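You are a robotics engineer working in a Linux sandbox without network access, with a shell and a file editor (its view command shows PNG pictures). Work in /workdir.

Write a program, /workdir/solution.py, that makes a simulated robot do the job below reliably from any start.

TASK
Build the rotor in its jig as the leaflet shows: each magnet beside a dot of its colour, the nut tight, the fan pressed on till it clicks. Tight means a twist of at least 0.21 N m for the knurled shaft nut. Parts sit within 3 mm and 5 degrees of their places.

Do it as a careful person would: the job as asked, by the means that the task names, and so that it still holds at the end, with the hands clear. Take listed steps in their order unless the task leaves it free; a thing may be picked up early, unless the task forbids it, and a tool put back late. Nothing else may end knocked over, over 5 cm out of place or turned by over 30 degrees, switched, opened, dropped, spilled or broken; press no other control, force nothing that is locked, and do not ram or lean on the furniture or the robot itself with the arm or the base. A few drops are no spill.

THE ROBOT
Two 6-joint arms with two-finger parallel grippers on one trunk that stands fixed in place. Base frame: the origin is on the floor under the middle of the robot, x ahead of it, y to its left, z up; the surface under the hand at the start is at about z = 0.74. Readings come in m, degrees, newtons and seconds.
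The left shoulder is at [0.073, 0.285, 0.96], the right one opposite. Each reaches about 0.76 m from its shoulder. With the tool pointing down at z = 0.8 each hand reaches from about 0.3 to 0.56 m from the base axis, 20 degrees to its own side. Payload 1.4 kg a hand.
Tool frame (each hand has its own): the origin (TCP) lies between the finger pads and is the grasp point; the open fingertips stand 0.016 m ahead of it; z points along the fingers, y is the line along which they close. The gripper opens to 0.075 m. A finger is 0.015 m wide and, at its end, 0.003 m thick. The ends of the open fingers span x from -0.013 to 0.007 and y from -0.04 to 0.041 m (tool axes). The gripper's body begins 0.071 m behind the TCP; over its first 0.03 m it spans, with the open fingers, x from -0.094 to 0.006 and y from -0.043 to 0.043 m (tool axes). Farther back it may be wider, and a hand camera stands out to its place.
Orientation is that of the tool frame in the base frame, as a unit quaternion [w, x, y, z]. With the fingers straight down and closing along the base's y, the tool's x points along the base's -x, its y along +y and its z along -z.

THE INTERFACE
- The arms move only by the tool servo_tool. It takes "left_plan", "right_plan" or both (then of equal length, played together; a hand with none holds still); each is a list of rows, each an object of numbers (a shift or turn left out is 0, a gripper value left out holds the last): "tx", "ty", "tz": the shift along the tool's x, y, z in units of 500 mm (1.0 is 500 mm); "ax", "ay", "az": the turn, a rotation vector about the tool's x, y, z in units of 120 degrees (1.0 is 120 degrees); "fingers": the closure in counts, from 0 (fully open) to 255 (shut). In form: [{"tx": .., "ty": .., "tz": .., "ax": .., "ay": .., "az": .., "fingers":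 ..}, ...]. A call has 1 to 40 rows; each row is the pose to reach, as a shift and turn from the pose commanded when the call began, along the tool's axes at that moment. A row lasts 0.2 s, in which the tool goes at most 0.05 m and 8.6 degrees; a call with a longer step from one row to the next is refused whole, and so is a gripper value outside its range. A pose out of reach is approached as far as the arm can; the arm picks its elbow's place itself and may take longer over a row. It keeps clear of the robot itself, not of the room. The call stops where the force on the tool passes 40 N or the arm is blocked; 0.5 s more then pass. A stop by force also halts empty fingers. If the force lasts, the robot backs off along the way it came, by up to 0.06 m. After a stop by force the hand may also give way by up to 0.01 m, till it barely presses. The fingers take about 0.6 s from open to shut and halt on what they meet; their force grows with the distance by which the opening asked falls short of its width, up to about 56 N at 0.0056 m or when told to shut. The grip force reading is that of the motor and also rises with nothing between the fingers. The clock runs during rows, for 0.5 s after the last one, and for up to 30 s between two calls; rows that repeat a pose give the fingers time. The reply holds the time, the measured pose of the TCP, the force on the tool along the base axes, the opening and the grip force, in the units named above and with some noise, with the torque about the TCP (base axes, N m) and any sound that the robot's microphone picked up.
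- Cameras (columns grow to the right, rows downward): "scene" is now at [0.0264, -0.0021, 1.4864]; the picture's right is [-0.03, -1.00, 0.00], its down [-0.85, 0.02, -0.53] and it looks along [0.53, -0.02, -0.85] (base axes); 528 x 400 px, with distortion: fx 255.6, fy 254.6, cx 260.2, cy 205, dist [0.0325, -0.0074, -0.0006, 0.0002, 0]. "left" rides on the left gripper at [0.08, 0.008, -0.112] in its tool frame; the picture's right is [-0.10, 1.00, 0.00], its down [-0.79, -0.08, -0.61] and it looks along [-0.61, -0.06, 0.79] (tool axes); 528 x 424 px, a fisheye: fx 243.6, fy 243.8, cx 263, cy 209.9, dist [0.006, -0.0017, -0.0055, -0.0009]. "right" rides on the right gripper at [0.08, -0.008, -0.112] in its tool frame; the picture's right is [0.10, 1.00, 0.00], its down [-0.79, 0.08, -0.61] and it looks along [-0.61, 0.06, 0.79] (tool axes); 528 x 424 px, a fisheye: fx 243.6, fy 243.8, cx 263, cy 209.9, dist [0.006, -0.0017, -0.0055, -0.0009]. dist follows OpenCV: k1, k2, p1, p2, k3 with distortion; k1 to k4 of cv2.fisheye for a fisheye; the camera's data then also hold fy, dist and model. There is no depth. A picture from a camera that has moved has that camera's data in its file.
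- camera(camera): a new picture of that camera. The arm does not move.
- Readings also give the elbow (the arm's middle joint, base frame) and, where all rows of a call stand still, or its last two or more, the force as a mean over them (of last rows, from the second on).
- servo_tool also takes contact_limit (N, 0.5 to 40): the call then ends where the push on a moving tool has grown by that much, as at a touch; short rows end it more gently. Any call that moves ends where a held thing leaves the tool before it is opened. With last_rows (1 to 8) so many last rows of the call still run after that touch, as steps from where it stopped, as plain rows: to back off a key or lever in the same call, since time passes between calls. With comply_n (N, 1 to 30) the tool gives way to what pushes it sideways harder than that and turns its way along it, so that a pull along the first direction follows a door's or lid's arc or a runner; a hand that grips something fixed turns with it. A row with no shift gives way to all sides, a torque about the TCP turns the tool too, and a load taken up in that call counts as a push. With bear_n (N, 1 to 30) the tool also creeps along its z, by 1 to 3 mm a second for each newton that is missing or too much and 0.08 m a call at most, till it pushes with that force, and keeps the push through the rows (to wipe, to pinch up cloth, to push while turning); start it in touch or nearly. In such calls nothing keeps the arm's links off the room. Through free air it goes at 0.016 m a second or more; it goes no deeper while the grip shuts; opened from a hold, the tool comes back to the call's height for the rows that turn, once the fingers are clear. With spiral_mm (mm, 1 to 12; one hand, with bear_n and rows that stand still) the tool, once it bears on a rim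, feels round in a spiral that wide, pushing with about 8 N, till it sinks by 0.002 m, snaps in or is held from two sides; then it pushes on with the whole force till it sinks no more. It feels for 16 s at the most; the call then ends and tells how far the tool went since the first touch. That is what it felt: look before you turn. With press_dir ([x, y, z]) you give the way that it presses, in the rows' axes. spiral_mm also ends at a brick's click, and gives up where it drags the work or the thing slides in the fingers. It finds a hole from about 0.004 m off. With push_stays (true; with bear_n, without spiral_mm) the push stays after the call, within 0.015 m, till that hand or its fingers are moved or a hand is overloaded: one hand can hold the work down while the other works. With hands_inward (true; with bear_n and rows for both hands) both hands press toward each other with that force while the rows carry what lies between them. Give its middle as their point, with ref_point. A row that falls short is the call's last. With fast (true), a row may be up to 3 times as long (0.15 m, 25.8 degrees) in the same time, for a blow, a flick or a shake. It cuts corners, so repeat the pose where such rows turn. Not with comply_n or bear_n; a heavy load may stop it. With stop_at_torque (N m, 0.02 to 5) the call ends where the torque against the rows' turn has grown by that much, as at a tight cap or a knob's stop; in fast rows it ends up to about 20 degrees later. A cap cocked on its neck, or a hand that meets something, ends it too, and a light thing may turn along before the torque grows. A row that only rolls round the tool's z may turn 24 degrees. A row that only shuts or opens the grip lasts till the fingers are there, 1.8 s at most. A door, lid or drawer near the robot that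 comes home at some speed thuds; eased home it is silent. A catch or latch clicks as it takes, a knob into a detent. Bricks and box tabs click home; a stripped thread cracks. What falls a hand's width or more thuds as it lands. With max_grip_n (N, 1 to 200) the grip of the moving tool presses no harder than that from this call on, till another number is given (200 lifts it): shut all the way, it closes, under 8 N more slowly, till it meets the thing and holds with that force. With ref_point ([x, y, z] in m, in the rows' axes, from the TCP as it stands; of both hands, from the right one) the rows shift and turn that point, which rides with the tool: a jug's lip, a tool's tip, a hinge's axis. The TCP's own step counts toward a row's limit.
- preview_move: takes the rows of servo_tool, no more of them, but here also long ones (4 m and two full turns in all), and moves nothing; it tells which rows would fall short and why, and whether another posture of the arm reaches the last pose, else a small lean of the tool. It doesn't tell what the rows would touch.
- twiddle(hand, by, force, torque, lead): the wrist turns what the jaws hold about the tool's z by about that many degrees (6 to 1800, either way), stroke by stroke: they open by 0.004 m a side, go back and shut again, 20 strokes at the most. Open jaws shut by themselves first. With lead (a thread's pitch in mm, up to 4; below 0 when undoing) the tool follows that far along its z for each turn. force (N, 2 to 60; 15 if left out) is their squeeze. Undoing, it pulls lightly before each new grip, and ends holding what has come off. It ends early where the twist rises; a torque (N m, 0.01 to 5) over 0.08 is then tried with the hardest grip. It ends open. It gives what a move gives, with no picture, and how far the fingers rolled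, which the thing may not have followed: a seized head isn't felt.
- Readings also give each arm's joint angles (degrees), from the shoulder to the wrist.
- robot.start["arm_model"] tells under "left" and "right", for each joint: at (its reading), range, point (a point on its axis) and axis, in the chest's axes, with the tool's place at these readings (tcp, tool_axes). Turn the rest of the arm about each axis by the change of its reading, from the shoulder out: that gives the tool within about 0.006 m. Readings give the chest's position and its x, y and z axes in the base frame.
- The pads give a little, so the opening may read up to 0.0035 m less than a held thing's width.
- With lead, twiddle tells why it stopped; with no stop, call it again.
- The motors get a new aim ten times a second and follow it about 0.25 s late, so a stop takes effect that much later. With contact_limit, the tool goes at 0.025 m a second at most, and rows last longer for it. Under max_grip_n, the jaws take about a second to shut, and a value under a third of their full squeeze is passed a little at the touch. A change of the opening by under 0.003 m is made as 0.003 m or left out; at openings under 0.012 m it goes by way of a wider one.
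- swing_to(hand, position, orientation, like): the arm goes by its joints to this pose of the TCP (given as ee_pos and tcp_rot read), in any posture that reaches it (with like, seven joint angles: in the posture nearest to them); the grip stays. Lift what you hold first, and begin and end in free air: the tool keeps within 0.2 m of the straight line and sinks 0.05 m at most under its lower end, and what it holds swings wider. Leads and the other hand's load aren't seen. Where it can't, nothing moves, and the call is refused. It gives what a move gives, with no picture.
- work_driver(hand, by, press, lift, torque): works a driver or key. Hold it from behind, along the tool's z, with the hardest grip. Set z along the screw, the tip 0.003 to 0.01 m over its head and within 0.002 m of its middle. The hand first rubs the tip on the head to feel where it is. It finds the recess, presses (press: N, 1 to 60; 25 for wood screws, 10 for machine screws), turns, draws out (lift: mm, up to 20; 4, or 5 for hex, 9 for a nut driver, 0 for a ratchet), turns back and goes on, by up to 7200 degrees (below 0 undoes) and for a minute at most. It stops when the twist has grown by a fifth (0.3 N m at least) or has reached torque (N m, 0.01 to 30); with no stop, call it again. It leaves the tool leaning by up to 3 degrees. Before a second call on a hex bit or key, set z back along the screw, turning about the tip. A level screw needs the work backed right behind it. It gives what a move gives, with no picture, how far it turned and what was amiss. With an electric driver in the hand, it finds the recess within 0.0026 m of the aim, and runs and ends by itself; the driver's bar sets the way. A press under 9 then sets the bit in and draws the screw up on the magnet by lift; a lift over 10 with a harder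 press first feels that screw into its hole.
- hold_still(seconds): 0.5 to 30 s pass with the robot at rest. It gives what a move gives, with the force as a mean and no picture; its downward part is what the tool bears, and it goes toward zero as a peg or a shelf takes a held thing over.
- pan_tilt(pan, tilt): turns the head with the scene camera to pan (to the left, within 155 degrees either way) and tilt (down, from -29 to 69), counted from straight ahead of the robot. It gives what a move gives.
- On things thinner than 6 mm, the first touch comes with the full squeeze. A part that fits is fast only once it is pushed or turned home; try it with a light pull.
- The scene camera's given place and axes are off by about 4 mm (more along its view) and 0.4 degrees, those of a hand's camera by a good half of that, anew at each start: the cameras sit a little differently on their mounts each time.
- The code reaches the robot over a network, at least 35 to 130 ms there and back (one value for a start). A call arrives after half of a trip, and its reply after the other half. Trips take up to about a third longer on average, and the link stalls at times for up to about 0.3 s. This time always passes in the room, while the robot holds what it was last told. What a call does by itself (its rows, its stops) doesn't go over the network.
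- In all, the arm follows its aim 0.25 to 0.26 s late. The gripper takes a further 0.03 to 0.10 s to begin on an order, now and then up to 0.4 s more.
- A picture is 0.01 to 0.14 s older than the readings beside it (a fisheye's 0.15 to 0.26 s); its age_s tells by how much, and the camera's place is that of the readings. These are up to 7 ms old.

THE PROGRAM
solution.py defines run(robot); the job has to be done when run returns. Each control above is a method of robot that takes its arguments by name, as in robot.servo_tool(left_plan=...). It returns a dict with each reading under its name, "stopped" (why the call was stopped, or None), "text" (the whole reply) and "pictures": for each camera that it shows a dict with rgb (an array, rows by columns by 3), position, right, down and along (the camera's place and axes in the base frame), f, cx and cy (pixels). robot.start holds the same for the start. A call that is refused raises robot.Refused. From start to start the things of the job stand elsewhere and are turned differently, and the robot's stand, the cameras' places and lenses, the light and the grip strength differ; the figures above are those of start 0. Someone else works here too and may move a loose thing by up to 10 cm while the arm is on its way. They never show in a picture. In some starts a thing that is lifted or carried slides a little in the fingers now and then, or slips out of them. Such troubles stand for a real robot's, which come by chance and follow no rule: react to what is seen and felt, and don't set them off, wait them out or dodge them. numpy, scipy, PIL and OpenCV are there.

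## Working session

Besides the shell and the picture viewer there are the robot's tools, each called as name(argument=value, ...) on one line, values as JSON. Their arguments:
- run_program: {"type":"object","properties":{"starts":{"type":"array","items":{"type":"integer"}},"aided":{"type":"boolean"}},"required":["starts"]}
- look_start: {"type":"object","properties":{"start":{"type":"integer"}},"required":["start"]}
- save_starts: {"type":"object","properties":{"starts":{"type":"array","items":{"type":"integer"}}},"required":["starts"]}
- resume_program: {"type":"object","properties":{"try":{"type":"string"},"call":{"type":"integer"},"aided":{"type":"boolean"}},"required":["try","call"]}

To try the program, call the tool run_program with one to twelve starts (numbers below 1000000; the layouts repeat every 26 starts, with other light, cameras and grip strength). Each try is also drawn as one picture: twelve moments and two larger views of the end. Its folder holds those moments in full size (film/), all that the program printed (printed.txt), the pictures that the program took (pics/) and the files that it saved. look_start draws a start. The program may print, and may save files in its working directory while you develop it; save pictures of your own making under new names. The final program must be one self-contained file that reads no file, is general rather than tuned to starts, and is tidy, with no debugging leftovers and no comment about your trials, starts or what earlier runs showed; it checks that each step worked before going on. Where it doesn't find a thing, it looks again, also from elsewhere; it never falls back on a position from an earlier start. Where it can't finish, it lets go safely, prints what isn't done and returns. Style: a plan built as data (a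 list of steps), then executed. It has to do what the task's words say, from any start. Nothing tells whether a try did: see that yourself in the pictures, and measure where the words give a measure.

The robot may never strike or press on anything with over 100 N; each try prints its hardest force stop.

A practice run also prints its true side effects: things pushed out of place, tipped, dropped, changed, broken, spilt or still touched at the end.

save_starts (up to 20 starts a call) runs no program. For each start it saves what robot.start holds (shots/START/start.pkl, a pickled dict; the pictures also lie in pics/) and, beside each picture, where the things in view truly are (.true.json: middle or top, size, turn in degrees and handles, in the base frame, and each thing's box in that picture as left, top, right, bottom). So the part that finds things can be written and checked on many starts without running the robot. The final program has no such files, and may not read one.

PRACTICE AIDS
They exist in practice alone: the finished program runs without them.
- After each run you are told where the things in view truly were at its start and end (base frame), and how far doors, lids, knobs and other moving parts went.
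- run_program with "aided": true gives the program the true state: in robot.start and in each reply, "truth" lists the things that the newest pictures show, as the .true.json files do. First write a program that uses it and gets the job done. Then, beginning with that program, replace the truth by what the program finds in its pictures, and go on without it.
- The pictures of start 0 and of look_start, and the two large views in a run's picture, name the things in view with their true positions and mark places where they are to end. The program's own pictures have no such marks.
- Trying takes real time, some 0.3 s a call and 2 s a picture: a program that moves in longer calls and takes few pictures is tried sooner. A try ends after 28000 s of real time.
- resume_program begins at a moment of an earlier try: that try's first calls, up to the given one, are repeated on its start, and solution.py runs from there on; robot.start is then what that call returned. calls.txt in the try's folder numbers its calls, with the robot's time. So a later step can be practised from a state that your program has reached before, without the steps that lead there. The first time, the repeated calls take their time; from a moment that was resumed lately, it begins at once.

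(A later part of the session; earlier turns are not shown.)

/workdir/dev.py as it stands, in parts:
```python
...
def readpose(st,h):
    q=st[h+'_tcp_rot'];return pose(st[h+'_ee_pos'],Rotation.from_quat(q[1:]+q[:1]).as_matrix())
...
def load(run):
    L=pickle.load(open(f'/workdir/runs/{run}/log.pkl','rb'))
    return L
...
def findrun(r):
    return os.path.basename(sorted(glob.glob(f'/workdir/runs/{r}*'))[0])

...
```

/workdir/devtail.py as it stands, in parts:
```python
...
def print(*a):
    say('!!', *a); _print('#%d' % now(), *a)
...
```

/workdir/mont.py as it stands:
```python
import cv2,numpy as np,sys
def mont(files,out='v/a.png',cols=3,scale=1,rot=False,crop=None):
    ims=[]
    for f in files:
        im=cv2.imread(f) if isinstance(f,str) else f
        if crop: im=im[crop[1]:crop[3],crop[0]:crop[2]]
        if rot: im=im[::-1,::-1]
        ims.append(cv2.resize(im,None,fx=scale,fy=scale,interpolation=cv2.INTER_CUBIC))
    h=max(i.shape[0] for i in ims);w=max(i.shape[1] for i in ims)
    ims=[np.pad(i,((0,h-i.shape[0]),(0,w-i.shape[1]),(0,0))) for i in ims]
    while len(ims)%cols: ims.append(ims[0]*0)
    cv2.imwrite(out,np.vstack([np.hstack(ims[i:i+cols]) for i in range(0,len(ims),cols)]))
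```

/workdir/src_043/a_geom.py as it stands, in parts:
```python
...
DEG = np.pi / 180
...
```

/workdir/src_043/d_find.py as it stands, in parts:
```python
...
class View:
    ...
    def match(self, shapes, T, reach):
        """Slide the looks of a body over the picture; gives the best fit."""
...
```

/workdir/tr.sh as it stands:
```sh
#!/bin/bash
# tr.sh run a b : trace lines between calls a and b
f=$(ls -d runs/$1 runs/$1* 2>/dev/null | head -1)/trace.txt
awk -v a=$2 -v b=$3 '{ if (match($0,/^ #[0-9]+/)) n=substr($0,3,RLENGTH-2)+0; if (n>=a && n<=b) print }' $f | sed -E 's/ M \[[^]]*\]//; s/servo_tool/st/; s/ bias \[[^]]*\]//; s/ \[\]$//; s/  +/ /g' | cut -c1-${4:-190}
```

```bash
cd /workdir && cat src/a_geom.py
```

```text
import copy
import time
from collections import namedtuple

import cv2
import numpy as np
from scipy.linalg import block_diag
from scipy.optimize import linear_sum_assignment
from scipy.spatial import ConvexHull
from scipy.spatial.transform import Rotation
from scipy.stats import siegelslopes

MM = 0.001
DEG = np.pi / 180
TABLE = 0.74
UP = np.array([0.0, 0.0, 1.0])
HANDS = ("left", "right")


# ---------------------------------------------------------------- poses

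def unit(v):
    return v / (np.linalg.norm(v, axis=-1, keepdims=True) + 1e-12)


def wrap(angle):
    return (angle + np.pi) % (2 * np.pi) - np.pi


def turn(vector):
    return Rotation.from_rotvec(vector).as_matrix()


def pose(position, rotation=None):
    out = np.eye(4)
    out[:3, 3] = position
    if rotation is not None:
        out[:3, :3] = rotation
    return out


def upright(x, y, z, yaw=0.0):
    return pose([x, y, z], turn(UP * yaw))


def inverse(T):
    return pose(-T[:3, 3] @ T[:3, :3], T[:3, :3].T)


def carry(T, points):
    return points @ T[:3, :3].T + T[:3, 3]


def nudged(T, step):
    """T shifted by step[:3] and turned about its own origin by step[3:], in the outer axes."""
    return pose(T[:3, 3] + step[:3], turn(step[3:]) @ T[:3, :3])


def shifted(T, shift):
    out = T.copy()
    out[..., :3, 3] += shift
    return out


def gap(T, goal):
    """The step with which nudged() takes T to goal."""
    return np.r_[goal[:3, 3] - T[:3, 3], Rotation.from_matrix(goal[:3, :3] @ T[:3, :3].T).as_rotvec()]


def swung(T, centre, angle):
    """T turned about the vertical through centre."""
    R = turn(UP * angle)
    return pose(centre + R @ (T[:3, 3] - centre), R @ T[:3, :3])


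def yaw_of(T):
    return np.arctan2(T[1, 0] - T[0, 1], T[0, 0] + T[1, 1])


def tilt_of(T):
    return np.arccos(np.clip(T[2, 2], -1, 1))


def pitch_of(tool):
    return np.arccos(np.clip(-tool[..., 2, 2], -1, 1))


def pointing(heading, pitch, roll=0.0):
    """Tool axes: the fingers swung up from straight down by pitch, toward heading."""
    return Rotation.from_euler("ZYZ", [heading, np.pi - pitch, roll]).as_matrix()


# ---------------------------------------------------------------- the arms' geometry

SHOULDER = {"left": np.array([0.06, 0.3, 0.96]), "right": np.array([0.06, -0.3, 0.96])}
SIDE = {"left": 1, "right": -1}
SHOULDER_OUT, UPPER_ARM, FOREARM, ELBOW_SET = 0.02, 0.264, 0.245, 0.06
WRIST, HAND, CRANK = 0.074, 0.1663, 0.044
JOINT_RANGE = DEG * np.array([[-148, 148], [-88, 118], [2, 175], [-88, 88], [2, 178], [-118, 118]])
MOUNT = {"left": pose([0.0795, 0.0078, -0.1117], turn([-0.4962, -0.5476, 1.6017])),
         "right": pose([0.0795, -0.0078, -0.1126], turn([-0.5334, -0.4835, 1.4152]))}


def forward(hand, q):
    """The tool's pose at the joint angles q, with each joint's axis and a point on it."""
    R, p = np.eye(3), SHOULDER[hand]
    links = [((0, 0, 1), (SHOULDER_OUT, 0, 0), 0), ((0, 1, 0), (0, 0, UPPER_ARM), 0),
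             ((0, 1, 0), (FOREARM, 0, ELBOW_SET), np.pi / 2), ((0, 1, 0), (WRIST, 0, 0), 0),
             ((0, 0, -1), (0, 0, 0), np.pi / 2), ((1, 0, 0), (HAND, 0, -CRANK), 0)]
    axes, points = [], []
    for angle, (axis, link, zero) in zip(q, links):
        axes.append(R @ axis)
        points.append(p)
        R = R @ cv2.Rodrigues(np.array(axis, float) * (angle - zero))[0]
        p = p + R @ link
    return pose(p, R @ np.array([[0, 0, 1], [0, 1, 0], [-1, 0, 0]])), np.array(axes), np.array(points)


def joints_for(hand, T, least_bend=0.0):
    """The joint angles for a tool pose or an array of them, and by how much the arm could stretch farther."""
    x, y, z, tcp = np.moveaxis(T[..., :3, :], (-1, -2), (0, 1))
    w = tcp - HAND * z - CRANK * x
    w = [w[i] - SHOULDER[hand][i] for i in range(3)]
    q1 = np.arctan2(w[1], w[0])
    c, s = np.cos(q1), np.sin(q1)
    dip = np.arctan2(-z[2], z[0] * c + z[1] * s)
    q5 = np.pi / 2 - np.arcsin(np.clip(z[1] * c - z[0] * s, -1, 1))
    under = -np.array([np.sin(dip) * c, np.sin(dip) * s, np.cos(dip)])
    out, high = np.hypot(w[0], w[1]) - SHOULDER_OUT - WRIST * np.cos(dip), w[2] + WRIST * np.sin(dip)
    fore, span = np.hypot(FOREARM, ELBOW_SET), np.hypot(out, high)
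    bend = np.arccos(np.clip((span ** 2 - UPPER_ARM ** 2 - fore ** 2) / (2 * UPPER_ARM * fore), -1, np.cos(least_bend)))
    q2 = np.arctan2(out, high) - np.arctan2(fore * np.sin(bend), UPPER_ARM + fore * np.cos(bend))
    q3 = bend + np.arctan2(ELBOW_SET, FOREARM)
    q6 = np.arctan2(-(y * under).sum(0), (x * under).sum(0))
    return np.stack([q1, q2, q3, dip + np.pi / 2 - q2 - q3, q5, q6], -1), UPPER_ARM + fore - span


def ease_of_reach(hand, T):
    """Room to the nearest limit of the arm, in mm of stretch or degrees of a joint."""
    q, slack = joints_for(hand, T)
    return np.minimum(slack / MM, np.minimum(q - JOINT_RANGE[:, 0], JOINT_RANGE[:, 1] - q).min(-1) / DEG)


# ---------------------------------------------------------------- shapes, given in mm

COLOURS = {
    "table": (42, 80, 60), "plate": (58, 60, 62), "plate side": (24, 28, 28), "brass": (142, 114, 42),
    "brass side": (62, 52, 14), "white": (215, 210, 200), "hole": (14, 14, 12), "ivory": (192, 184, 166),
    "ivory side": (145, 142, 124), "red": (165, 44, 42), "blue": (46, 66, 140), "iron": (88, 90, 96),
    "iron side": (22, 36, 31), "steel": (115, 119, 122), "steel side": (22, 38, 31), "orange": (175, 70, 30),
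    "thread": (98, 103, 106), "chrome": (28, 56, 42), "finger": (50, 48, 46), "purple": (90, 70, 92),
    "brass hole": (34, 22, 2),
}
COLOUR_INDEX = {name: i for i, name in enumerate(COLOURS)}


def dotted(a, b, step):
    """Points along the line from a to b, with its direction at each."""
    n = int(np.linalg.norm(b - a) / step + 0.6)
    return np.c_[a + np.outer(np.arange(1, n + 1) / (n + 1), b - a), np.tile(unit(b - a), (n, 1))]


class Drum:
    """An upright cylinder; without a side colour it is a painted disc."""

    def __init__(self, radius, low, high, top, side=None, at=(0, 0), outline=True):
        self.radius, self.low, self.high = radius * MM, low * MM, high * MM
        self.at, self.paint, self.outline = np.array(at) * MM, side is None, outline
        self.top, self.side = COLOUR_INDEX[top], COLOUR_INDEX[side or top]
        self.middle = np.r_[self.at, (self.low + self.high) / 2]
        self.bound = np.hypot(self.radius, (self.high - self.low) / 2)

    def raised(self, height):
        other = copy.copy(self)
        other.low, other.high, other.middle = self.low + height, self.high + height, self.middle + UP * height
        return other

    def hit(self, eye, rays, up):
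        """How far each ray goes to meet the body, and the colour there: what faces up has that of the top."""
        a, b = (self.low - eye[2]) / (rays[:, 2] + 1e-12), (self.high - eye[2]) / (rays[:, 2] + 1e-12)
        o, flat = eye[:2] - self.at, (rays[:, :2] ** 2).sum(1) + 1e-12
        middle = -(rays[:, :2] @ o) / flat
        square = middle ** 2 - (o @ o - self.radius ** 2) / flat
        half = np.sqrt(np.maximum(square, 0))
        near = np.maximum(np.minimum(a, b), middle - half)
        met = (square > 0) & (near > 0) & (near < np.minimum(np.maximum(a, b), middle + half))
        facing = np.where(near > middle - half, -np.sign(rays[:, 2]) * up[2],
                          (o @ up[:2] + near * (rays[:, :2] @ up[:2])) / self.radius)
        return np.where(met, near, np.inf), np.where(facing > 0.5, self.top, self.side)

    def edges(self, eye, step):
        a = np.linspace(0, 2 * np.pi, max(8, int(2 * np.pi * self.radius / step)), endpoint=False)
        rim = self.at + self.radius * np.c_[np.cos(a), np.sin(a)]
        found = [np.c_[rim, 0 * a + z, -np.sin(a), np.cos(a), 0 * a]
                 for z in ([self.high] if self.paint else [self.low, self.high])]
        if not self.paint:
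            o = eye[:2] - self.at
            spread = np.arccos(min(1.0, self.radius / np.linalg.norm(o)))
            for angle in np.arctan2(o[1], o[0]) + np.array([spread, -spread]):
                xy = self.at + self.radius * np.array([np.cos(angle), np.sin(angle)])
                found.append(dotted(np.r_[xy, self.low], np.r_[xy, self.high], step))
        return np.vstack(found)

    def distance(self, points):
        out = np.linalg.norm(points[:, :2] - self.at, axis=1) - self.radius
        over = np.maximum(self.low - points[:, 2], points[:, 2] - self.high)
        return np.hypot(np.maximum(out, 0), np.maximum(over, 0)) + np.minimum(np.maximum(out, over), 0)


class Block:
    """The convex body between two quadrangles; without a side colour it is a painted patch."""

    def __init__(self, corners, top, side=None, outline=True):
        self.corners, self.paint, self.outline = np.array(corners) * MM, side is None, outline
        planes = ConvexHull(self.corners).equations
        self.planes = planes[np.unique(planes.round(6) + 0.0, axis=0, return_index=True)[1]]
        self.top, self.side = COLOUR_INDEX[top], COLOUR_INDEX[side or top]
        self.middle = self.corners.mean(0)
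        self.bound = np.linalg.norm(self.corners - self.middle, axis=1).max()

    def raised(self, height):
        other = copy.copy(self)
        other.corners, other.middle = self.corners + UP * height, self.middle + UP * height
        other.planes = np.c_[self.planes[:, :3], self.planes[:, 3] - self.planes[:, 2] * height]
        return other

    def hit(self, eye, rays, up):
        slope = rays @ self.planes[:, :3].T + 1e-12
        t = -(self.planes[:, :3] @ eye + self.planes[:, 3]) / slope
        entering = np.where(slope < 0, t, -np.inf)
        near = entering.max(1)
        met = (near > 0) & (near < np.where(slope > 0, t, np.inf).min(1))
        facing = (self.planes[:, :3] @ up)[entering.argmax(1)]
        return np.where(met, near, np.inf), np.where(facing > 0.5, self.top, self.side)

    def edges(self, eye, step):
        pairs = [(4 + i, 4 + (i + 1) % 4) for i in range(4)]
        if not self.paint:
            pairs += [(i, (i + 1) % 4) for i in range(4)] + [(i, i + 4) for i in range(4)]
        return np.vstack([dotted(self.corners[a], self.corners[b], step) for a, b in pairs])

    def distance(self, points):
        return (points @ self.planes[:, :3].T + self.planes[:, 3]).max(1)


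def box(half, low, high, top, side=None, at=(0, 0), yaw=0.0, outline=True):
    plan = np.array([(1, 1), (-1, 1), (-1, -1), (1, -1)]) * half @ turn(UP * yaw)[:2, :2].T + at
    return Block([(*xy, z) for z in (low, high) for xy in plan], top, side, outline)


def disc(radius, z, colour, at=(0, 0)):
    return Drum(radius, z, z + 0.02, colour, at=at)


def patch(half, z, colour, at, yaw=0.0):
    return box(half, z, z + 0.04, colour, at=at, yaw=yaw)


def polar(radius, angle):
    return radius * np.array([np.cos(angle), np.sin(angle)])


# ---------------------------------------------------------------- the things; a white mark lies on a thing's -x

KEYED, BORED, MAGNETS = ("shaft", "core"), ("core", "ring", "nut", "fan"), ("red", "blue")
SLOT_RADIUS, DOT_RADIUS = 20.7, 12.6
SLOTS = [np.pi + k * np.pi / 3 for k in range(6)]
POCKETS = [(x, y) for y in (-24, 24) for x in (-47, 0, 47)]
POCKET_FLOOR = 5 * MM


def slot_shape(slot, colour):
    return patch((2.85, 8.55), 32 if colour == "hole" else 32.05, colour, polar(SLOT_RADIUS, SLOTS[slot]), SLOTS[slot])


def core_shapes(dots):
    """The core's body, its six slots, their dots, its bore and its mark."""
    return [Drum(28, 0, 32, "iron", "iron side"), *(slot_shape(slot, "hole") for slot in range(6)),
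            *(disc(3.5, 32, colour, polar(DOT_RADIUS, angle)) for angle, colour in zip(SLOTS, dots)),
            disc(6.4, 32, "hole"), patch((1.7, 4), 32, "white", (-7.3, 0))]


def finger_shapes(side):
    """A finger whose pad lies in y = 0, as slices of (z, front x, back x, thickness)."""
    slices = [(15.6, 5.9, -3.7, 2.8), (7.5, 6.5, -12, 4), (-4.5, 7, -20.7, 5.2), (-18.5, 7.6, -29.3, 8.4),
              (-32.5, 8.2, -46, 14), (-46.5, 8.8, -64, 19), (-60, 10, -94, 27)]
    rings = [[(front, 0, z), (front, side * thick, z), (back, side * thick * 0.6, z), (back, 0, z)]
             for z, front, back, thick in slices]
    return [Block(rings[i + 1] + rings[i], "finger", "finger", outline=i < 4) for i in range(len(rings) - 1)]


SHAPES = {
    "jig": [box((49.8, 60), 0, 10.6, "plate", "plate side"), Drum(21.5, 10.6, 37.5, "brass", "brass side"),
            disc(6.2, 37.5, "brass hole"), patch((7.8, 2.2), 37.5, "white", (-13.2, 0)),
            patch((4.75, 40.7), 10.6, "white", (-37.1, 0))],
    "stand": [box((35, 35), 0, 6.5, "ivory", "ivory side"), Drum(15.7, 6.5, 28, "ivory", "ivory side"),
              disc(6.5, 28, "hole")],
    "holder": [box((72, 42), 0, 4.5, "ivory", "ivory side")]
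    + [box((11, 5.5), 4.5, 15, "ivory", "ivory side", at, outline=False) for at in POCKETS],
    "shaft": [Drum(26.7, 32, 36.5, "brass", "brass side"), Drum(6, 0, 32, "chrome", "chrome", outline=False),
              Drum(6, 36.5, 73, "brass", "brass", outline=False), Drum(6, 73, 96, "thread", "thread"),
              Drum(4.8, 96, 114, "thread", "chrome"), patch((9.8, 2.05), 36.5, "white", (-16.6, 0))],
    "core": core_shapes(["red", "blue"] * 3),
    "red": [box((2.5, 8), 0.3, 31.7, "red", "red")],
    "blue": [box((2.5, 8), 0.3, 31.7, "blue", "blue")],
    "ring": [Drum(27, 0, 3.7, "brass", "brass side"), Drum(14, 3.7, 13, "brass", "brass side"), disc(6.6, 13, "brass hole")],
    "nut": [Drum(14, 0, 12, "steel", "steel side"), disc(6.2, 12, "hole")],
    "fan": [Drum(27, 0, 15, "orange", "orange")],
    "rotor": [],
    "leaflet": [Block([(x + lean, y, z) for lean, z in ((-8, 0), (145, 255))
                       for x, y in ((0, -210), (0, 210), (10, 210), (10, -210))], "white", "white", outline=False)],
}
FINGERS = {side: finger_shapes(side) for side in (1, -1)}
PALM = [box((54, 46), -95, -55, "finger", "finger", (-42, 0), outline=False),
        Drum(32, -220, -95, "finger", "finger", (-44, 0), outline=False)]
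CAMERA_ARM = [box((14, 21), -136, -106, "finger", "finger", (86, 0)), box((44, 9), -128, -114, "finger", "finger", (32, 0))]
```

```bash
cd /workdir && ./tr.sh 043_start25 440 580 170 | grep -vE " settle " | head -120
```

```text
 #441 look l [0.7 0.8 1.7] ho96 ji75 st95 fa100 nu91 ro49 bl96 held blue [-0. -0. -0. -0. 0. 0.1]
 feel 70.0 (0, 0, np.float64(0.0)) -> [-0.9 2.2 77.2] F [-3.1, 3.3, 13.5] TRUE (524 69 79) tilt 6 yaw -58
 #443 look l [0.1 0.2 0. ] ho96 ji73 st95 fa93 nu91 ro47 bl83 held blue [-0. -0.1 0.1 -0. -0. -0. ]
 feel 70.0 (0, 0, np.float64(2.0)) -> [-0.9 1.6 75.1] F [-2.1, 2.1, 10.5] TRUE (524 69 76) tilt 5 yaw -57
 #445 look l [ 0.1 -0.1 0. ] ho96 ji74 st95 fa92 nu91 ro51 bl90 held blue [ 0.1 -0.1 0.1 -0.1 -0.1 -0. ]
 feel 70.0 (0, 0, np.float64(2.0)) -> [-0.8 1.5 74.2] F [-3.3, 2.4, 9.9] TRUE (524 69 75) tilt 5 yaw -57
 #447 look l [-0.5 0.2 -1.7] ho96 ji75 st94 fa90 nu91 ro46 bl87 held blue [ 0. 0. 0. -0. 0. 0.]
 feel 70.0 (0, 0, np.float64(4.0)) -> [-1.2 0.9 70.8] F [1.6, 0.1, 4.7] TRUE (523 69 72) tilt 4 yaw -55
 #449 st l 200 F [1.5, -0.9, -0.7] w 21.8 g 0.0
 #451 st l 200 F [2.1, -2.0, 0.0] w 74.9 g 0.1
 #453 look l [0.4 0.1 0.7] ho100 ji63 st96 fa96 ro55
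stands out 5 0.0
==== step 9 lay the end ring on call 453 t 629.2 real 23:26:04
 #457 look l [-0.2 1.3 0.3] ji87 st90 ri81 nu92 ro66
located ring (521.3 329.4 -0.1) tilt 0.0,0.0 yaw 0.0 TRUE (517 330 0) tilt 0 yaw 27 
way ring 1.1 left cost 1.1 w28 pitch 33 direct
 #458 st l 200 F [-1.6, -0.2, -1.5] w 45.9 g 0.1
 #460 look l [-0.4 0.3 0.1] st90 ri84
 #462 look l [ 0.9 -1.2 0.6] st74 ri84
 #465 look l [-0.3 0.2 -0.5] st60 ri85
 #466 st l 40 F [0.1, -0.1, 0.3] w 27.1 g 36.4
attached ring (521.4 329.5 -0.1) tilt 0.1,-0.1 yaw 0.0 TRUE (517 331 0) tilt 0 yaw 27
 #467 st l F [1.6, -0.3, -0.5] w 9.9 g 0.0 ['stopped in row 6 (left hand): the held thing left the tool; the commanded pose is now the measured one']
!! lay the end ring on: the ring slipped out of the fingers
 #468 st l 200 F [0.1, -0.8, 0.1] w 21.5 g 0.0
 #471 st l 200 F [0.4, -0.1, -0.8] w 74.6 g 0.0
 #473 look l [ 0.8 -0.4 1. ] ho100 ji79 st100 fa100 ri17 ro52
rests ring False [ 0.4 282.1 -1.2] TRUE (517 333 0) tilt 0 yaw 25
 #475 look l [0.5 0.7 1. ] ji84 st92 ri85 nu92 ro63
spot ring True (521.0 330.9 0.0) tilt 0.0,0.0 yaw -0.0 TRUE (517 333 0) tilt 0 yaw 25
 #477 look l [-0.2 1. 0.5] ji86 st94 ri87 nu91 ro55
face ring tilt 0 TRUE (517 333 0) tilt 0 yaw 25
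 #479 look l [0.8 1.1 1.3] ho95 ji85 st94 ri79 ro52
 #481 look l [ 0.1 -2.1 0.1] st94 ri78
examined ring True (521.4 331.4 0.0) tilt 0.0,0.0 yaw -0.0 TRUE (517 333 0) tilt 0 yaw 25
located ring (521.4 331.4 0.0) tilt 0.0,0.0 yaw -0.0 TRUE (517 333 0) tilt 0 yaw 25 
way ring 1.1 left cost 1.1 w28 pitch 33 direct
 #482 st l 200 F [5.4, 0.2, 0.0] w 45.5 g 0.1
 #484 look l [ 0.2 -0.4 0.1] ho90 ji77 st77 ri87 nu50 ro54
 #486 look l [0.4 1.5 0.7] ji56 st26 ri90 ro49
 #488 look l [0. 0.6 0.1] ji62 st14 ri89 ro44
 #489 st l 40 F [-0.2, 0.0, -0.9] w 27.1 g 32.6
attached ring (522.2 332.7 -0.0) tilt -0.1,-0.2 yaw 0.0 TRUE (518 333 0) tilt 0 yaw 25
 #491 st l F [4.1, 0.5, 0.2] w 0.0 g 17.1 ['heard: thud', 'stopped in row 4 (left hand): the held thing left the tool; the commanded pose is now the measured one']
!! lay the end ring on: the ring slipped out of the fingers
 #492 st l 200 F [0.7, 0.3, 0.8] w 11.9 g 0.0
 #495 st l 200 F [0.5, -0.3, -1.6] w 74.9 g 0.0
 #497 look l [-0.8 -1.3 0.3] ho100 ji82 st100 fa95 ri8 ro59
rests ring False [ 4.8 283.7 -2. ] TRUE (481 273 0) tilt 180 yaw 81
 #499 look l [0.4 0.7 1.3] ji90 st92 ri0 nu92 ro65
spot ring True (489.6 269.5 0.0) tilt 0.0,0.0 yaw 0.0 TRUE (481 273 0) tilt 180 yaw 81
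 #501 look l [0.1 0.6 0.1] ho96 ji89 st88 ri59 nu95 ro51
face ring tilt 180 TRUE (481 273 0) tilt 180 yaw 81
 #503 look l [0.3 1.3 0.7] ho94 ji87 st86 ri100 nu96 ro52
 #505 look l [-0.1 -1.9 0. ] ji93 st96 ri100
examined ring True (485.6 271.9 13.0) tilt -0.0,-0.0 yaw 117.6 TRUE (481 273 0) tilt 180 yaw 81
located ring (485.6 271.9 13.0) tilt -0.0,-0.0 yaw 117.6 TRUE (481 273 0) tilt 180 yaw 81 
way ring 7.1 left cost 7.1 w54 pitch 130 via (422.0 270.0 48.0) tilt -55.1,0.0 yaw 0.0
 #506 st l 200 F [0.2, 0.1, -0.5] w 71.9 g 0.0
 #508 look l [-0. 0.2 0.3] ho60 ji64 st16 ri78 nu72 ro34
 #510 look l [0.7 0.8 0.6] ji64 st27 ri52 nu63 ro40
 #512 look l [ 0.4 0.4 -0. ] ho0 ji62 st40 ri42 nu45 ro48
 #513 st l 40 F [-3.1, 0.3, 2.5] w 52.8 g 36.4
attached ring (487.4 272.8 13.0) tilt 0.1,0.2 yaw -174.7 TRUE (483 273 0) tilt 180 yaw 81
 #516 st l F [-1.6, 1.1, 0.4] w 20.1 g 0.1 ['stopped in row 19 (left hand): the held thing left the tool; the commanded pose is now the measured one']
!! lay the end ring on: the ring slipped out of the fingers
 #517 st l 200 F [0.0, 0.9, -0.3] w 32.3 g 0.1
 #520 st l 200 F [0.5, 0.3, -0.2] w 74.9 g 0.1
 #522 look l [-0.6 -0.4 -0.9] ho100 ji80 st96 fa91 ri8 ro51
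rests ring False [-102.9 227.8 -1.9] TRUE (422 336 0) tilt 180 yaw 29
 #524 look l [ 0.6 -0.4 0.6] ho100 ji87 st94 ri0 nu92 ro62
spot ring True (428.2 337.2 0.0) tilt 0.0,0.0 yaw 0.0 TRUE (422 336 0) tilt 180 yaw 29
 #526 look l [ 0.2 -0.2 -0.1] ho100 ji84 st85 ri59 ro46
face ring tilt 180 TRUE (422 336 0) tilt 180 yaw 29
 #528 look l [0.5 1.2 1.3] ho100 ji88 st83 ri100
 #530 look l [ 0.2 -1.7 0.2] st94 ri100
examined ring True (426.7 335.6 13.0) tilt 0.0,-0.0 yaw -167.2 TRUE (422 336 0) tilt 180 yaw 29
located ring (426.7 335.6 13.0) tilt 0.0,-0.0 yaw -167.2 TRUE (422 336 0) tilt 180 yaw 29 
way ring 7.1 left cost 7.1 w54 pitch 130 via (422.0 270.0 48.0) tilt -55.1,0.0 yaw 0.0
 #531 st l 200 F [0.3, 1.3, 0.4] w 71.9 g 0.1
 #533 look l [-0.9 -0.2 -0.5] st88 ri80
 #535 look l [ 0.9 -0.8 0.4] st95 ri41
 #538 look l [-0.1 -0.3 -0.2] st100 ri36
 #539 st l 40 F [-1.6, 0.6, 1.6] w 53.1 g 35.8
attached ring (426.4 335.8 12.9) tilt -0.2,0.1 yaw -95.4 TRUE (422 336 0) tilt 180 yaw 29
 #542 st l F [-2.2, 0.5, 0.3] w 5.6 g 0.1 ['stopped in row 5 (left hand): the held thing left the tool; the commanded pose is now the measured one']
!! lay the end ring on: the ring slipped out of the fingers
 #543 st l 200 F [0.1, -0.6, -0.2] w 17.5 g 0.0
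 #546 st l 200 F [-0.3, 0.5, -1.5] w 74.6 g 0.0
 #548 look l [0.4 0.5 0.4] ho100 ji77 st98 fa91 ri11 ro57
rests ring False [-105.3 286.9 -1.9] TRUE (336 376 0) tilt 0 yaw -73
 #550 look l [0.5 0.5 0.6] ji89 st100 ri0 nu91 ro56
spot ring False (410.6 326.3 0.0) tilt 0.0,0.0 yaw 0.0 TRUE (336 376 0) tilt 0 yaw -73
examined ring False (410.6 326.3 0.0) tilt 0.0,0.0 yaw 0.0 TRUE (336 376 0) tilt 0 yaw -73
spot ring True (340.9 375.4 0.0) tilt 0.0,0.0 yaw 0.0 TRUE (336 376 0) tilt 0 yaw -73
 #554 look l [ 0.7 -0.8 1. ] ji93 st93 ri87 ro50
spot ring True (341.8 376.0 0.0) tilt 0.0,0.0 yaw -0.0 TRUE (336 376 0) tilt 0 yaw -73
 #556 look l [ 0.5 -0.1 0.4] st71 ri90
face ring tilt 0 TRUE (336 376 0) tilt 0 yaw -73
 #558 look l [0.8 1. 0.7] st88 ri81
 #560 look l [ 0.2 -1.3 -0.1] st81 ri86
examined ring True (341.7 376.6 -0.0) tilt 0.0,0.0 yaw -0.0 TRUE (336 376 0) tilt 0 yaw -73
located ring (341.7 376.6 -0.0) tilt 0.0,0.0 yaw -0.0 TRUE (336 376 0) tilt 0 yaw -73 
way ring 1.7 left cost 1.7 w28 pitch 30 direct
 #561 st l 200 F [1.6, 0.6, -0.2] w 45.5 g 0.1
 #563 look l [ 0. -0. 0.] ri94
 #565 look l [ 1. -0.6 0.2] ri89
 #567 look l [0.2 0.1 0.2] ri77
 #568 st l 40 F [0.7, -1.2, 5.4] w 27.1 g 32.6
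attached ring (341.7 376.7 -0.0) tilt -0.0,0.0 yaw -0.0 TRUE (336 376 0) tilt 0 yaw -73
 #570 st l F [1.3, -1.6, 0.0] w 0.0 g 39.2 ['heard: thud', 'stopped in row 4 (left hand): the held thing left the tool; the commanded pose is now the measured one']
!! lay the end ring on: the ring slipped out of the fingers
 #571 st l 200 F [-2.6, -0.7, -0.4] w 11.9 g 0.0
 #574 st l 200 F [-0.6, 0.0, -0.9] w 74.9 g 0.1
 #576 look l [0.1 0.2 0.1] ho100 ji82 st98 fa95 ri23 ro53
rests ring False [-171.5 344.8 -0.2] TRUE (338 379 0) tilt 0 yaw -71
!! NOT DONE lay the end ring on
```

```bash
cd /workdir && for s in 1 7 17 20 21 23 24 26 35; do echo "== $s"; awk '/==== step 11 /{p=1} /==== step 12 /{p=0} p' runs/043_start$s/trace.txt | grep -E "leg M|^!!|rests" | sed -E 's/  +/ /g; s/leg M //; s/w [0-9.]+ \([^)]*\) tilt [0-9]+ //' | tail -9 | tr '\n' '|'; echo; done
```

```text
== 1
 0.06 yaw -26 [-8.0]| 0.07 yaw -44 [-8.0]| 0.06 yaw -61 [-8.0]| 0.10 yaw -78 [-8.0]| 0.06 yaw 265 [-8.0]| 0.23 yaw 249 [-10.0]| 0.33 yaw 236 [-14.0]| -0.06 yaw 244 [-6.0]|rests nut True [ 0.1 -0.2 99.9] TRUE (535 -100 100) tilt 0 yaw 244|
== 7
 0.06 yaw -14 [-7.0]| 0.05 yaw -31 [-7.0]| 0.08 yaw -48 [-7.0]| 0.13 yaw -65 [-9.0]| 0.39 yaw -79 [-13.0]| 0.32 yaw -84 [-17.0]| 0.43 yaw -87 [-19.0]| -0.08 yaw -68 [-1.0]|rests nut True [-0. 0.2 99.7] TRUE (585 100 100) tilt 0 yaw -68|
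== 17
 0.07 yaw 227 [-7.0]| 0.06 yaw 209 [-7.0]| 0.07 yaw 192 [-8.0]| 0.06 yaw 175 [-8.0]| 0.08 yaw 158 [-8.0]| 0.19 yaw 141 [-10.0]| 0.37 yaw 128 [-13.0]| -0.06 yaw 140 [-1.0]|rests nut True [ -0. 0.1 100.1] TRUE (535 0 100) tilt 0 yaw 140|
== 20
 0.30 yaw 52 [-13.0]| 0.26 yaw 44 [-17.0]| 0.36 yaw 42 [-20.0]| 0.30 yaw 48 [-13.0]| 0.26 yaw 44 [-17.0]| 0.34 yaw 42 [-20.0]| 0.36 yaw 48 [-13.0]| -0.07 yaw 60 [-1.0]|rests nut True [ 0. -0.1 99.7] TRUE (535 -100 100) tilt 0 yaw 61|
== 21
 0.06 yaw 11 [-7.0]| 0.06 yaw -6 [-7.0]| 0.09 yaw -24 [-7.0]| 0.05 yaw -41 [-7.0]| 0.19 yaw -57 [-9.0]| 0.36 yaw -69 [-12.0]| 0.41 yaw -80 [-19.0]| -0.04 yaw -63 [-1.0]|rests nut True [ 0. 0.1 100. ] TRUE (485 100 100) tilt 0 yaw -63|
== 23
 0.05 yaw 219 [-6.0]| 0.07 yaw 202 [-7.0]| 0.04 yaw 185 [-7.0]| 0.04 yaw 168 [-7.0]| 0.09 yaw 150 [-7.0]| 0.23 yaw 134 [-10.0]| 0.41 yaw 123 [-12.0]| -0.10 yaw 134 [-1.0]|rests nut True [-0. -0.2 99.9] TRUE (535 50 100) tilt 0 yaw 134|
== 24
 0.04 yaw 152 [-8.0]| 0.11 yaw 135 [-8.0]| 0.10 yaw 118 [-8.0]| 0.05 yaw 101 [-8.0]| 0.02 yaw 83 [-8.0]| 0.16 yaw 67 [-9.0]| 0.39 yaw 53 [-12.0]| -0.06 yaw 65 [-1.0]|rests nut True [ 0. -0. 99.4] TRUE (535 -100 100) tilt 0 yaw 65|
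== 26
 0.05 yaw 241 [-8.0]| 0.06 yaw 224 [-8.0]| 0.07 yaw 207 [-8.0]| 0.06 yaw 190 [-8.0]| 0.25 yaw 173 [-11.0]| 0.33 yaw 164 [-13.0]| 0.36 yaw 160 [-16.0]| -0.05 yaw 167 [-9.0]|rests nut True [ 0. 0. 99.6] TRUE (535 -100 100) tilt 0 yaw 167|
== 35
 0.05 yaw 33 [-8.0]| 0.05 yaw 15 [-8.0]| 0.06 yaw -2 [-8.0]| 0.07 yaw -19 [-8.0]| 0.06 yaw -36 [-8.0]| 0.30 yaw -53 [-10.0]| 0.40 yaw -66 [-13.0]| -0.05 yaw -54 [-1.0]|rests nut True [ 0.2 -0.2 100.2] TRUE (535 0 100) tilt 0 yaw -54|
```

```bash
cd /workdir && cat > t56.py <<'E'
# t56 run: last calls of tightening
from dev import *
for run in sys.argv[1:]:
    L=load(findrun(run)); m=[e[1] for e in L if e[0]=='mark' and e[2]=='step12'][0]
    print(run)
    for e in L:
        if e[0]=='call' and m-17<=e[1]<=m-3 and e[2]=='servo_tool':
            h='left' if 'left_plan' in e[3] else 'right'; r=e[4]; T=readpose(r,h)
            y=lambda n:[(t['yaw']+90,t['tilt']) for t in r.get('truth') or [] if n in t['name']]
            print('  ',e[1],'head %.1f'%(np.arctan2(T[1,2],T[0,2])/DEG),'w %.1f'%(r[h+'_width']*1e3),'M',r[h+'_torque'],'F',r[h+'_force'],'nut',y('nut'),'shaft',y('collared'),'core',y('core'))
E
python3 t56.py 043_start1 043_start26 043_start17
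```

```text
043_start1
   610 head -10.0 w 26.6 M [0.03, 0.0, 0.06] F [-4.1, -1.8, 2.4] nut [(265.0, 0)] shaft [(-8.0, 0)] core [(-9.0, 0)]
   611 head -26.5 w 26.6 M [0.03, 0.04, 0.23] F [-0.6, -0.9, 2.7] nut [(249.0, 0)] shaft [(-10.0, 0)] core [(-11.0, 0)]
   612 head -27.6 w 43.8 M [0.02, 0.0, 0.04] F [1.4, 0.4, 1.3] nut [(249.0, 0)] shaft [(-10.0, 0)] core [(-11.0, 0)]
   613 head 72.3 w 43.8 M [-0.04, -0.04, -0.05] F [-3.5, -0.8, 0.3] nut [(249.0, 0)] shaft [(-10.0, 0)] core [(-11.0, 0)]
   615 head 72.5 w 26.6 M [0.04, 0.1, 0.04] F [-3.0, -0.9, 0.3] nut [(249.0, 0)] shaft [(-10.0, 0)] core [(-11.0, 0)]
   616 head 56.4 w 26.6 M [-0.04, -0.1, 0.33] F [2.9, 1.1, 2.4] nut [(236.0, 0)] shaft [(-14.0, 0)] core [(-15.0, 0)]
   617 head 55.6 w 43.8 M [0.01, 0.04, 0.07] F [2.9, 0.1, 0.7] nut [(236.0, 0)] shaft [(-14.0, 0)] core [(-15.0, 0)]
   618 head 63.1 w 43.8 M [-0.02, -0.02, -0.07] F [-3.5, 0.0, 0.0] nut [(236.0, 0)] shaft [(-14.0, 0)] core [(-15.0, 0)]
   620 head 63.1 w 43.8 M [-0.04, -0.03, -0.04] F [-3.8, 0.2, -0.3] nut [(236.0, 0)] shaft [(-14.0, 0)] core [(-15.0, 0)]
   621 head 63.6 w 26.6 M [-0.02, 0.13, 0.09] F [-3.3, -1.5, 0.7] nut [(236.0, 0)] shaft [(-14.0, 0)] core [(-15.0, 0)]
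   622 head 71.2 w 26.6 M [-0.1, 0.01, -0.06] F [-4.3, -0.9, 0.0] nut [(244.0, 0)] shaft [(-6.0, 0)] core [(-7.0, 0)]
   623 head 71.5 w 44.7 M [0.02, -0.05, -0.02] F [0.1, 0.6, 0.8] nut [(244.0, 0)] shaft [(-6.0, 0)] core [(-7.0, 0)]
   624 head 71.5 w 44.7 M [0.0, 0.01, -0.02] F [3.6, 1.4, 0.3] nut [(244.0, 0)] shaft [(-6.0, 0)] core [(-7.0, 0)]
043_start26
   660 head -6.9 w 26.7 M [-0.05, 0.07, 0.06] F [-3.1, -1.0, 1.2] nut [(190.0, 0)] shaft [(-8.0, 0)] core [(-9.0, 0)]
   661 head -24.1 w 26.7 M [-0.03, 0.12, 0.25] F [-2.9, -2.5, -0.4] nut [(173.0, 0)] shaft [(-11.0, 0)] core [(-12.0, 0)]
   662 head -25.4 w 43.6 M [0.03, 0.02, -0.01] F [-3.1, -2.5, -0.9] nut [(174.0, 0)] shaft [(-10.0, 0)] core [(-11.0, 0)]
   663 head 74.7 w 43.6 M [-0.03, -0.01, -0.04] F [-3.5, -0.1, 0.0] nut [(174.0, 0)] shaft [(-10.0, 0)] core [(-11.0, 0)]
   665 head 75.0 w 26.7 M [-0.1, 0.02, 0.01] F [-0.4, 0.2, 1.7] nut [(174.0, 0)] shaft [(-10.0, 0)] core [(-11.0, 0)]
   666 head 60.0 w 26.5 M [-0.01, 0.01, 0.33] F [2.7, 1.2, 0.5] nut [(164.0, 0)] shaft [(-13.0, 0)] core [(-14.0, 0)]
   667 head 43.4 w 26.8 M [-0.06, -0.04, 0.36] F [1.0, 1.3, 1.2] nut [(160.0, 0)] shaft [(-16.0, 0)] core [(-17.0, 0)]
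   668 head 41.9 w 43.8 M [-0.01, -0.04, 0.02] F [-1.3, -1.1, -0.8] nut [(160.0, 0)] shaft [(-16.0, 0)] core [(-17.0, 0)]
   669 head 50.4 w 43.8 M [0.02, -0.02, -0.07] F [-4.0, -0.8, -0.6] nut [(160.0, 0)] shaft [(-16.0, 0)] core [(-17.0, 0)]
   671 head 50.5 w 26.7 M [0.01, 0.0, 0.06] F [-2.0, -0.9, 0.9] nut [(160.0, 0)] shaft [(-15.0, 0)] core [(-16.0, 0)]
   672 head 57.6 w 26.7 M [-0.01, 0.09, -0.05] F [-2.6, -1.0, 0.0] nut [(167.0, 0)] shaft [(-9.0, 0)] core [(-10.0, 0)]
   673 head 58.1 w 43.6 M [0.05, 0.0, 0.0] F [-4.1, -1.2, 0.4] nut [(167.0, 0)] shaft [(-9.0, 0)] core [(-10.0, 0)]
   674 head 58.0 w 43.6 M [0.01, -0.02, -0.07] F [0.8, 0.8, -1.8] nut [(167.0, 0)] shaft [(-9.0, 0)] core [(-10.0, 0)]
043_start17
   651 head -15.7 w 43.6 M [0.01, -0.01, -0.03] F [-0.7, -0.6, 0.1] nut [(141.0, 0)] shaft [(-10.0, 0)] core [(-10.0, 0)]
   652 head 83.9 w 43.6 M [-0.02, 0.01, -0.02] F [-4.4, -1.7, -0.3] nut [(142.0, 0)] shaft [(-9.0, 0)] core [(-9.0, 0)]
   654 head 83.9 w 43.6 M [-0.01, 0.0, 0.0] F [1.0, 0.7, 0.5] nut [(142.0, 0)] shaft [(-9.0, 0)] core [(-9.0, 0)]
   655 head 84.1 w 43.6 M [0.0, 0.01, -0.02] F [2.9, 1.5, 0.9] nut [(142.0, 0)] shaft [(-9.0, 0)] core [(-9.0, 0)]
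   656 head 84.1 w 26.8 M [0.01, 0.16, 0.1] F [5.9, 3.2, 0.5] nut [(142.0, 0)] shaft [(-9.0, 0)] core [(-9.0, 0)]
   657 head 69.1 w 26.8 M [-0.06, -0.01, 0.37] F [4.9, 1.8, 0.0] nut [(128.0, 0)] shaft [(-13.0, 0)] core [(-13.0, 0)]
   658 head 67.8 w 43.8 M [0.0, 0.02, 0.03] F [5.2, 1.4, 0.1] nut [(130.0, 0)] shaft [(-10.0, 0)] core [(-11.0, 0)]
   659 head 75.0 w 43.8 M [0.02, 0.0, -0.07] F [-4.3, -1.2, -0.1] nut [(132.0, 0)] shaft [(-9.0, 0)] core [(-9.0, 0)]
   661 head 75.2 w 43.8 M [-0.02, -0.01, -0.01] F [0.9, 0.2, 0.9] nut [(132.0, 0)] shaft [(-9.0, 0)] core [(-9.0, 0)]
   662 head 75.3 w 26.8 M [-0.06, -0.12, 0.05] F [2.1, 0.5, 4.3] nut [(132.0, 0)] shaft [(-8.0, 0)] core [(-9.0, 0)]
   663 head 82.9 w 26.8 M [-0.02, -0.07, -0.06] F [-5.2, -2.5, -0.5] nut [(140.0, 0)] shaft [(-1.0, 0)] core [(-1.0, 0)]
   664 head 82.9 w 43.8 M [-0.01, -0.01, 0.02] F [0.7, -0.4, 0.3] nut [(140.0, 0)] shaft [(-1.0, 0)] core [(-1.0, 0)]
   665 head 83.0 w 43.8 M [-0.01, -0.07, -0.04] F [0.0, -0.2, -1.8] nut [(140.0, 0)] shaft [(-1.0, 0)] core [(-1.0, 0)]
```

```bash
cd /workdir && cat > t57.py <<'E'
import re,glob,collections
for d in sorted(glob.glob('runs/04[0-3]_*')):
    if d.endswith('start22'): continue
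    L=open(d+'/trace.txt').read().split('\n'); out=[];n=0
    for i,l in enumerate(L):
        m=re.match(r' #(\d+) look . \[[^]]*\] (.*) held (\w+)',l)
        if m and ' settle ' in L[i+1]:
            k=m[3][:2]; s=re.findall(k+r'(\d+)',m[2]); n+=1
            s=int(s[-1]) if s else -1
            if s<45: out.append((m[1],m[3],s))
    print(d,n,out)
E
python3 t57.py; cat src/d_find.py | sed -n 1,60p
```

```text
runs/040_start5 18 [('273', 'core', 30), ('342', 'core', 37), ('349', 'core', 33), ('529', 'nut', 15)]
runs/041_start2 6 [('675', 'ring', 31), ('709', 'ring', 35), ('742', 'ring', 39), ('745', 'ring', 39), ('747', 'ring', 39)]
runs/042_start2 3 [('699', 'ring', 36), ('746', 'ring', 36)]
runs/043_start1 20 []
runs/043_start16 0 []
runs/043_start17 18 []
runs/043_start20 18 []
runs/043_start21 15 []
runs/043_start23 28 [('139', 'core', 30), ('426', 'core', 38), ('432', 'core', 40)]
runs/043_start24 19 []
runs/043_start25 26 []
runs/043_start26 15 []
runs/043_start35 17 [('253', 'red', 38)]
runs/043_start7 21 []


# ---------------------------------------------------------------- finding things in a picture

def lying(foot, height, tip, roll=0):
    """The pose of a toppled part whose foot points along x, from mm and degrees."""
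    return pose(np.array([foot, 0, height]) * MM, Rotation.from_euler("YZ", [-tip, roll], degrees=True).as_matrix())


BENCH = np.array([[0.22, -0.58], [0.92, 0.58]])
STANDING, FLAT, ON_EDGE = np.eye(4), lying(16, 2.5, 90), lying(16, 8, 90, 90)
ON_TIP, ON_STUB = lying(55, 35.9, 106), lying(48, 4.8, 57)
ON_RIM = {"core": lying(16, 28, 90), "nut": lying(6, 14, 90), "fan": lying(7.5, 27, 90)}
LEANING = lying(2, 48, 74)   # the ring can't stand on its rim; let go like this, it tips onto its foot
OVERTURNED = {"core": lying(0, 32, 180), "ring": lying(0, 13, 180), "fan": lying(0, 15, 180)}
HALF_TURN, FULL_TURN = DEG * np.arange(-90, 90, 15), DEG * np.arange(0, 360, 15)
Look = namedtuple("Look", "shapes lie yaws onward", defaults=[STANDING, [0], STANDING])
LOOKS = {   # the ways in which a thing may stand or lie, the turns at which to seek it so, and how to lay it next
    **{kind: [Look(SHAPES[kind])] for kind in ("jig", "stand")},
    **{colour: [Look(SHAPES[colour], lie, HALF_TURN) for lie in (STANDING, FLAT, ON_EDGE)] for colour in MAGNETS},
    "shaft": [Look(SHAPES["shaft"][:-1]), *(Look(SHAPES["shaft"][:-1], lie, FULL_TURN) for lie in (ON_TIP, ON_STUB))],
    "core": [Look([Drum(28, 0, 32, "iron", "iron side"), disc(24, 32, "plate"), disc(17, 32.1, "iron"), disc(6.4, 32.2, "hole")]),
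             Look(SHAPES["core"][:1], ON_RIM["core"], HALF_TURN), Look(SHAPES["core"][:1], OVERTURNED["core"], [], ON_RIM["core"])],
    "ring": [Look(SHAPES["ring"]), Look(SHAPES["ring"], OVERTURNED["ring"], [], LEANING)],
    "nut": [Look(SHAPES["nut"]), Look(SHAPES["nut"], ON_RIM["nut"], HALF_TURN)],
    "fan": [Look(SHAPES["fan"]), Look(SHAPES["fan"], ON_RIM["fan"], HALF_TURN),
            Look(SHAPES["fan"], OVERTURNED["fan"], [], ON_RIM["fan"])],
    "holder": [Look(SHAPES["holder"] + [box((8, 2.5), 15, 37, "purple", "purple", at, outline=False) for at in POCKETS],
                    yaws=DEG * np.arange(-174, 1, 6))],
}
Fit = namedtuple("Fit", "likeness pose shapes")
NO_FIT = Fit(0.0, None, None)


class View:
    """A picture from a known place, with the spot on the bench that lies behind each pixel."""

    def __init__(self, picture, camera):
        self.picture, self.camera, self.eye = picture, camera, camera[:3, 3]
        uv = np.dstack(np.meshgrid(*map(np.arange, picture.rgb.shape[1::-1])))
        self.rays = (picture.directions(uv) @ camera[:3, :3].T).reshape(picture.rgb.shape)
        self.ground = self.level(self.rays, TABLE)
        self.bench = ((self.ground > BENCH[0]) & (self.ground < BENCH[1])).all(-1) & picture.holds(uv)
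        self.colours = features(picture.rgb)
        green = self.bench & (self.colours[..., 1] < -0.25)
        self.colours -= np.median(self.colours[green], axis=0) if green.any() else PALETTE[0]

    def level(self, rays, z):
        return self.eye[:2] + rays[..., :2] * (z - self.eye[2]) / np.minimum(rays[..., 2:], -1e-6)

    def pixel(self, points):
        return self.picture.pixels((points - self.eye) @ self.camera[:3, :3])

    def window(self, shapes, T, margin):
        """The rows and columns that hold a body."""
        corners = np.array([s.middle + s.bound * way for s in shapes for way in np.r_[np.eye(3), -np.eye(3)]])
        uv = self.pixel(carry(T, corners))
        low, high = np.maximum(uv.min(0) - margin, 0).astype(int), np.maximum(uv.max(0) + margin + 1, 0).astype(int)
        return slice(low[1], high[1]), slice(low[0], high[0])
```

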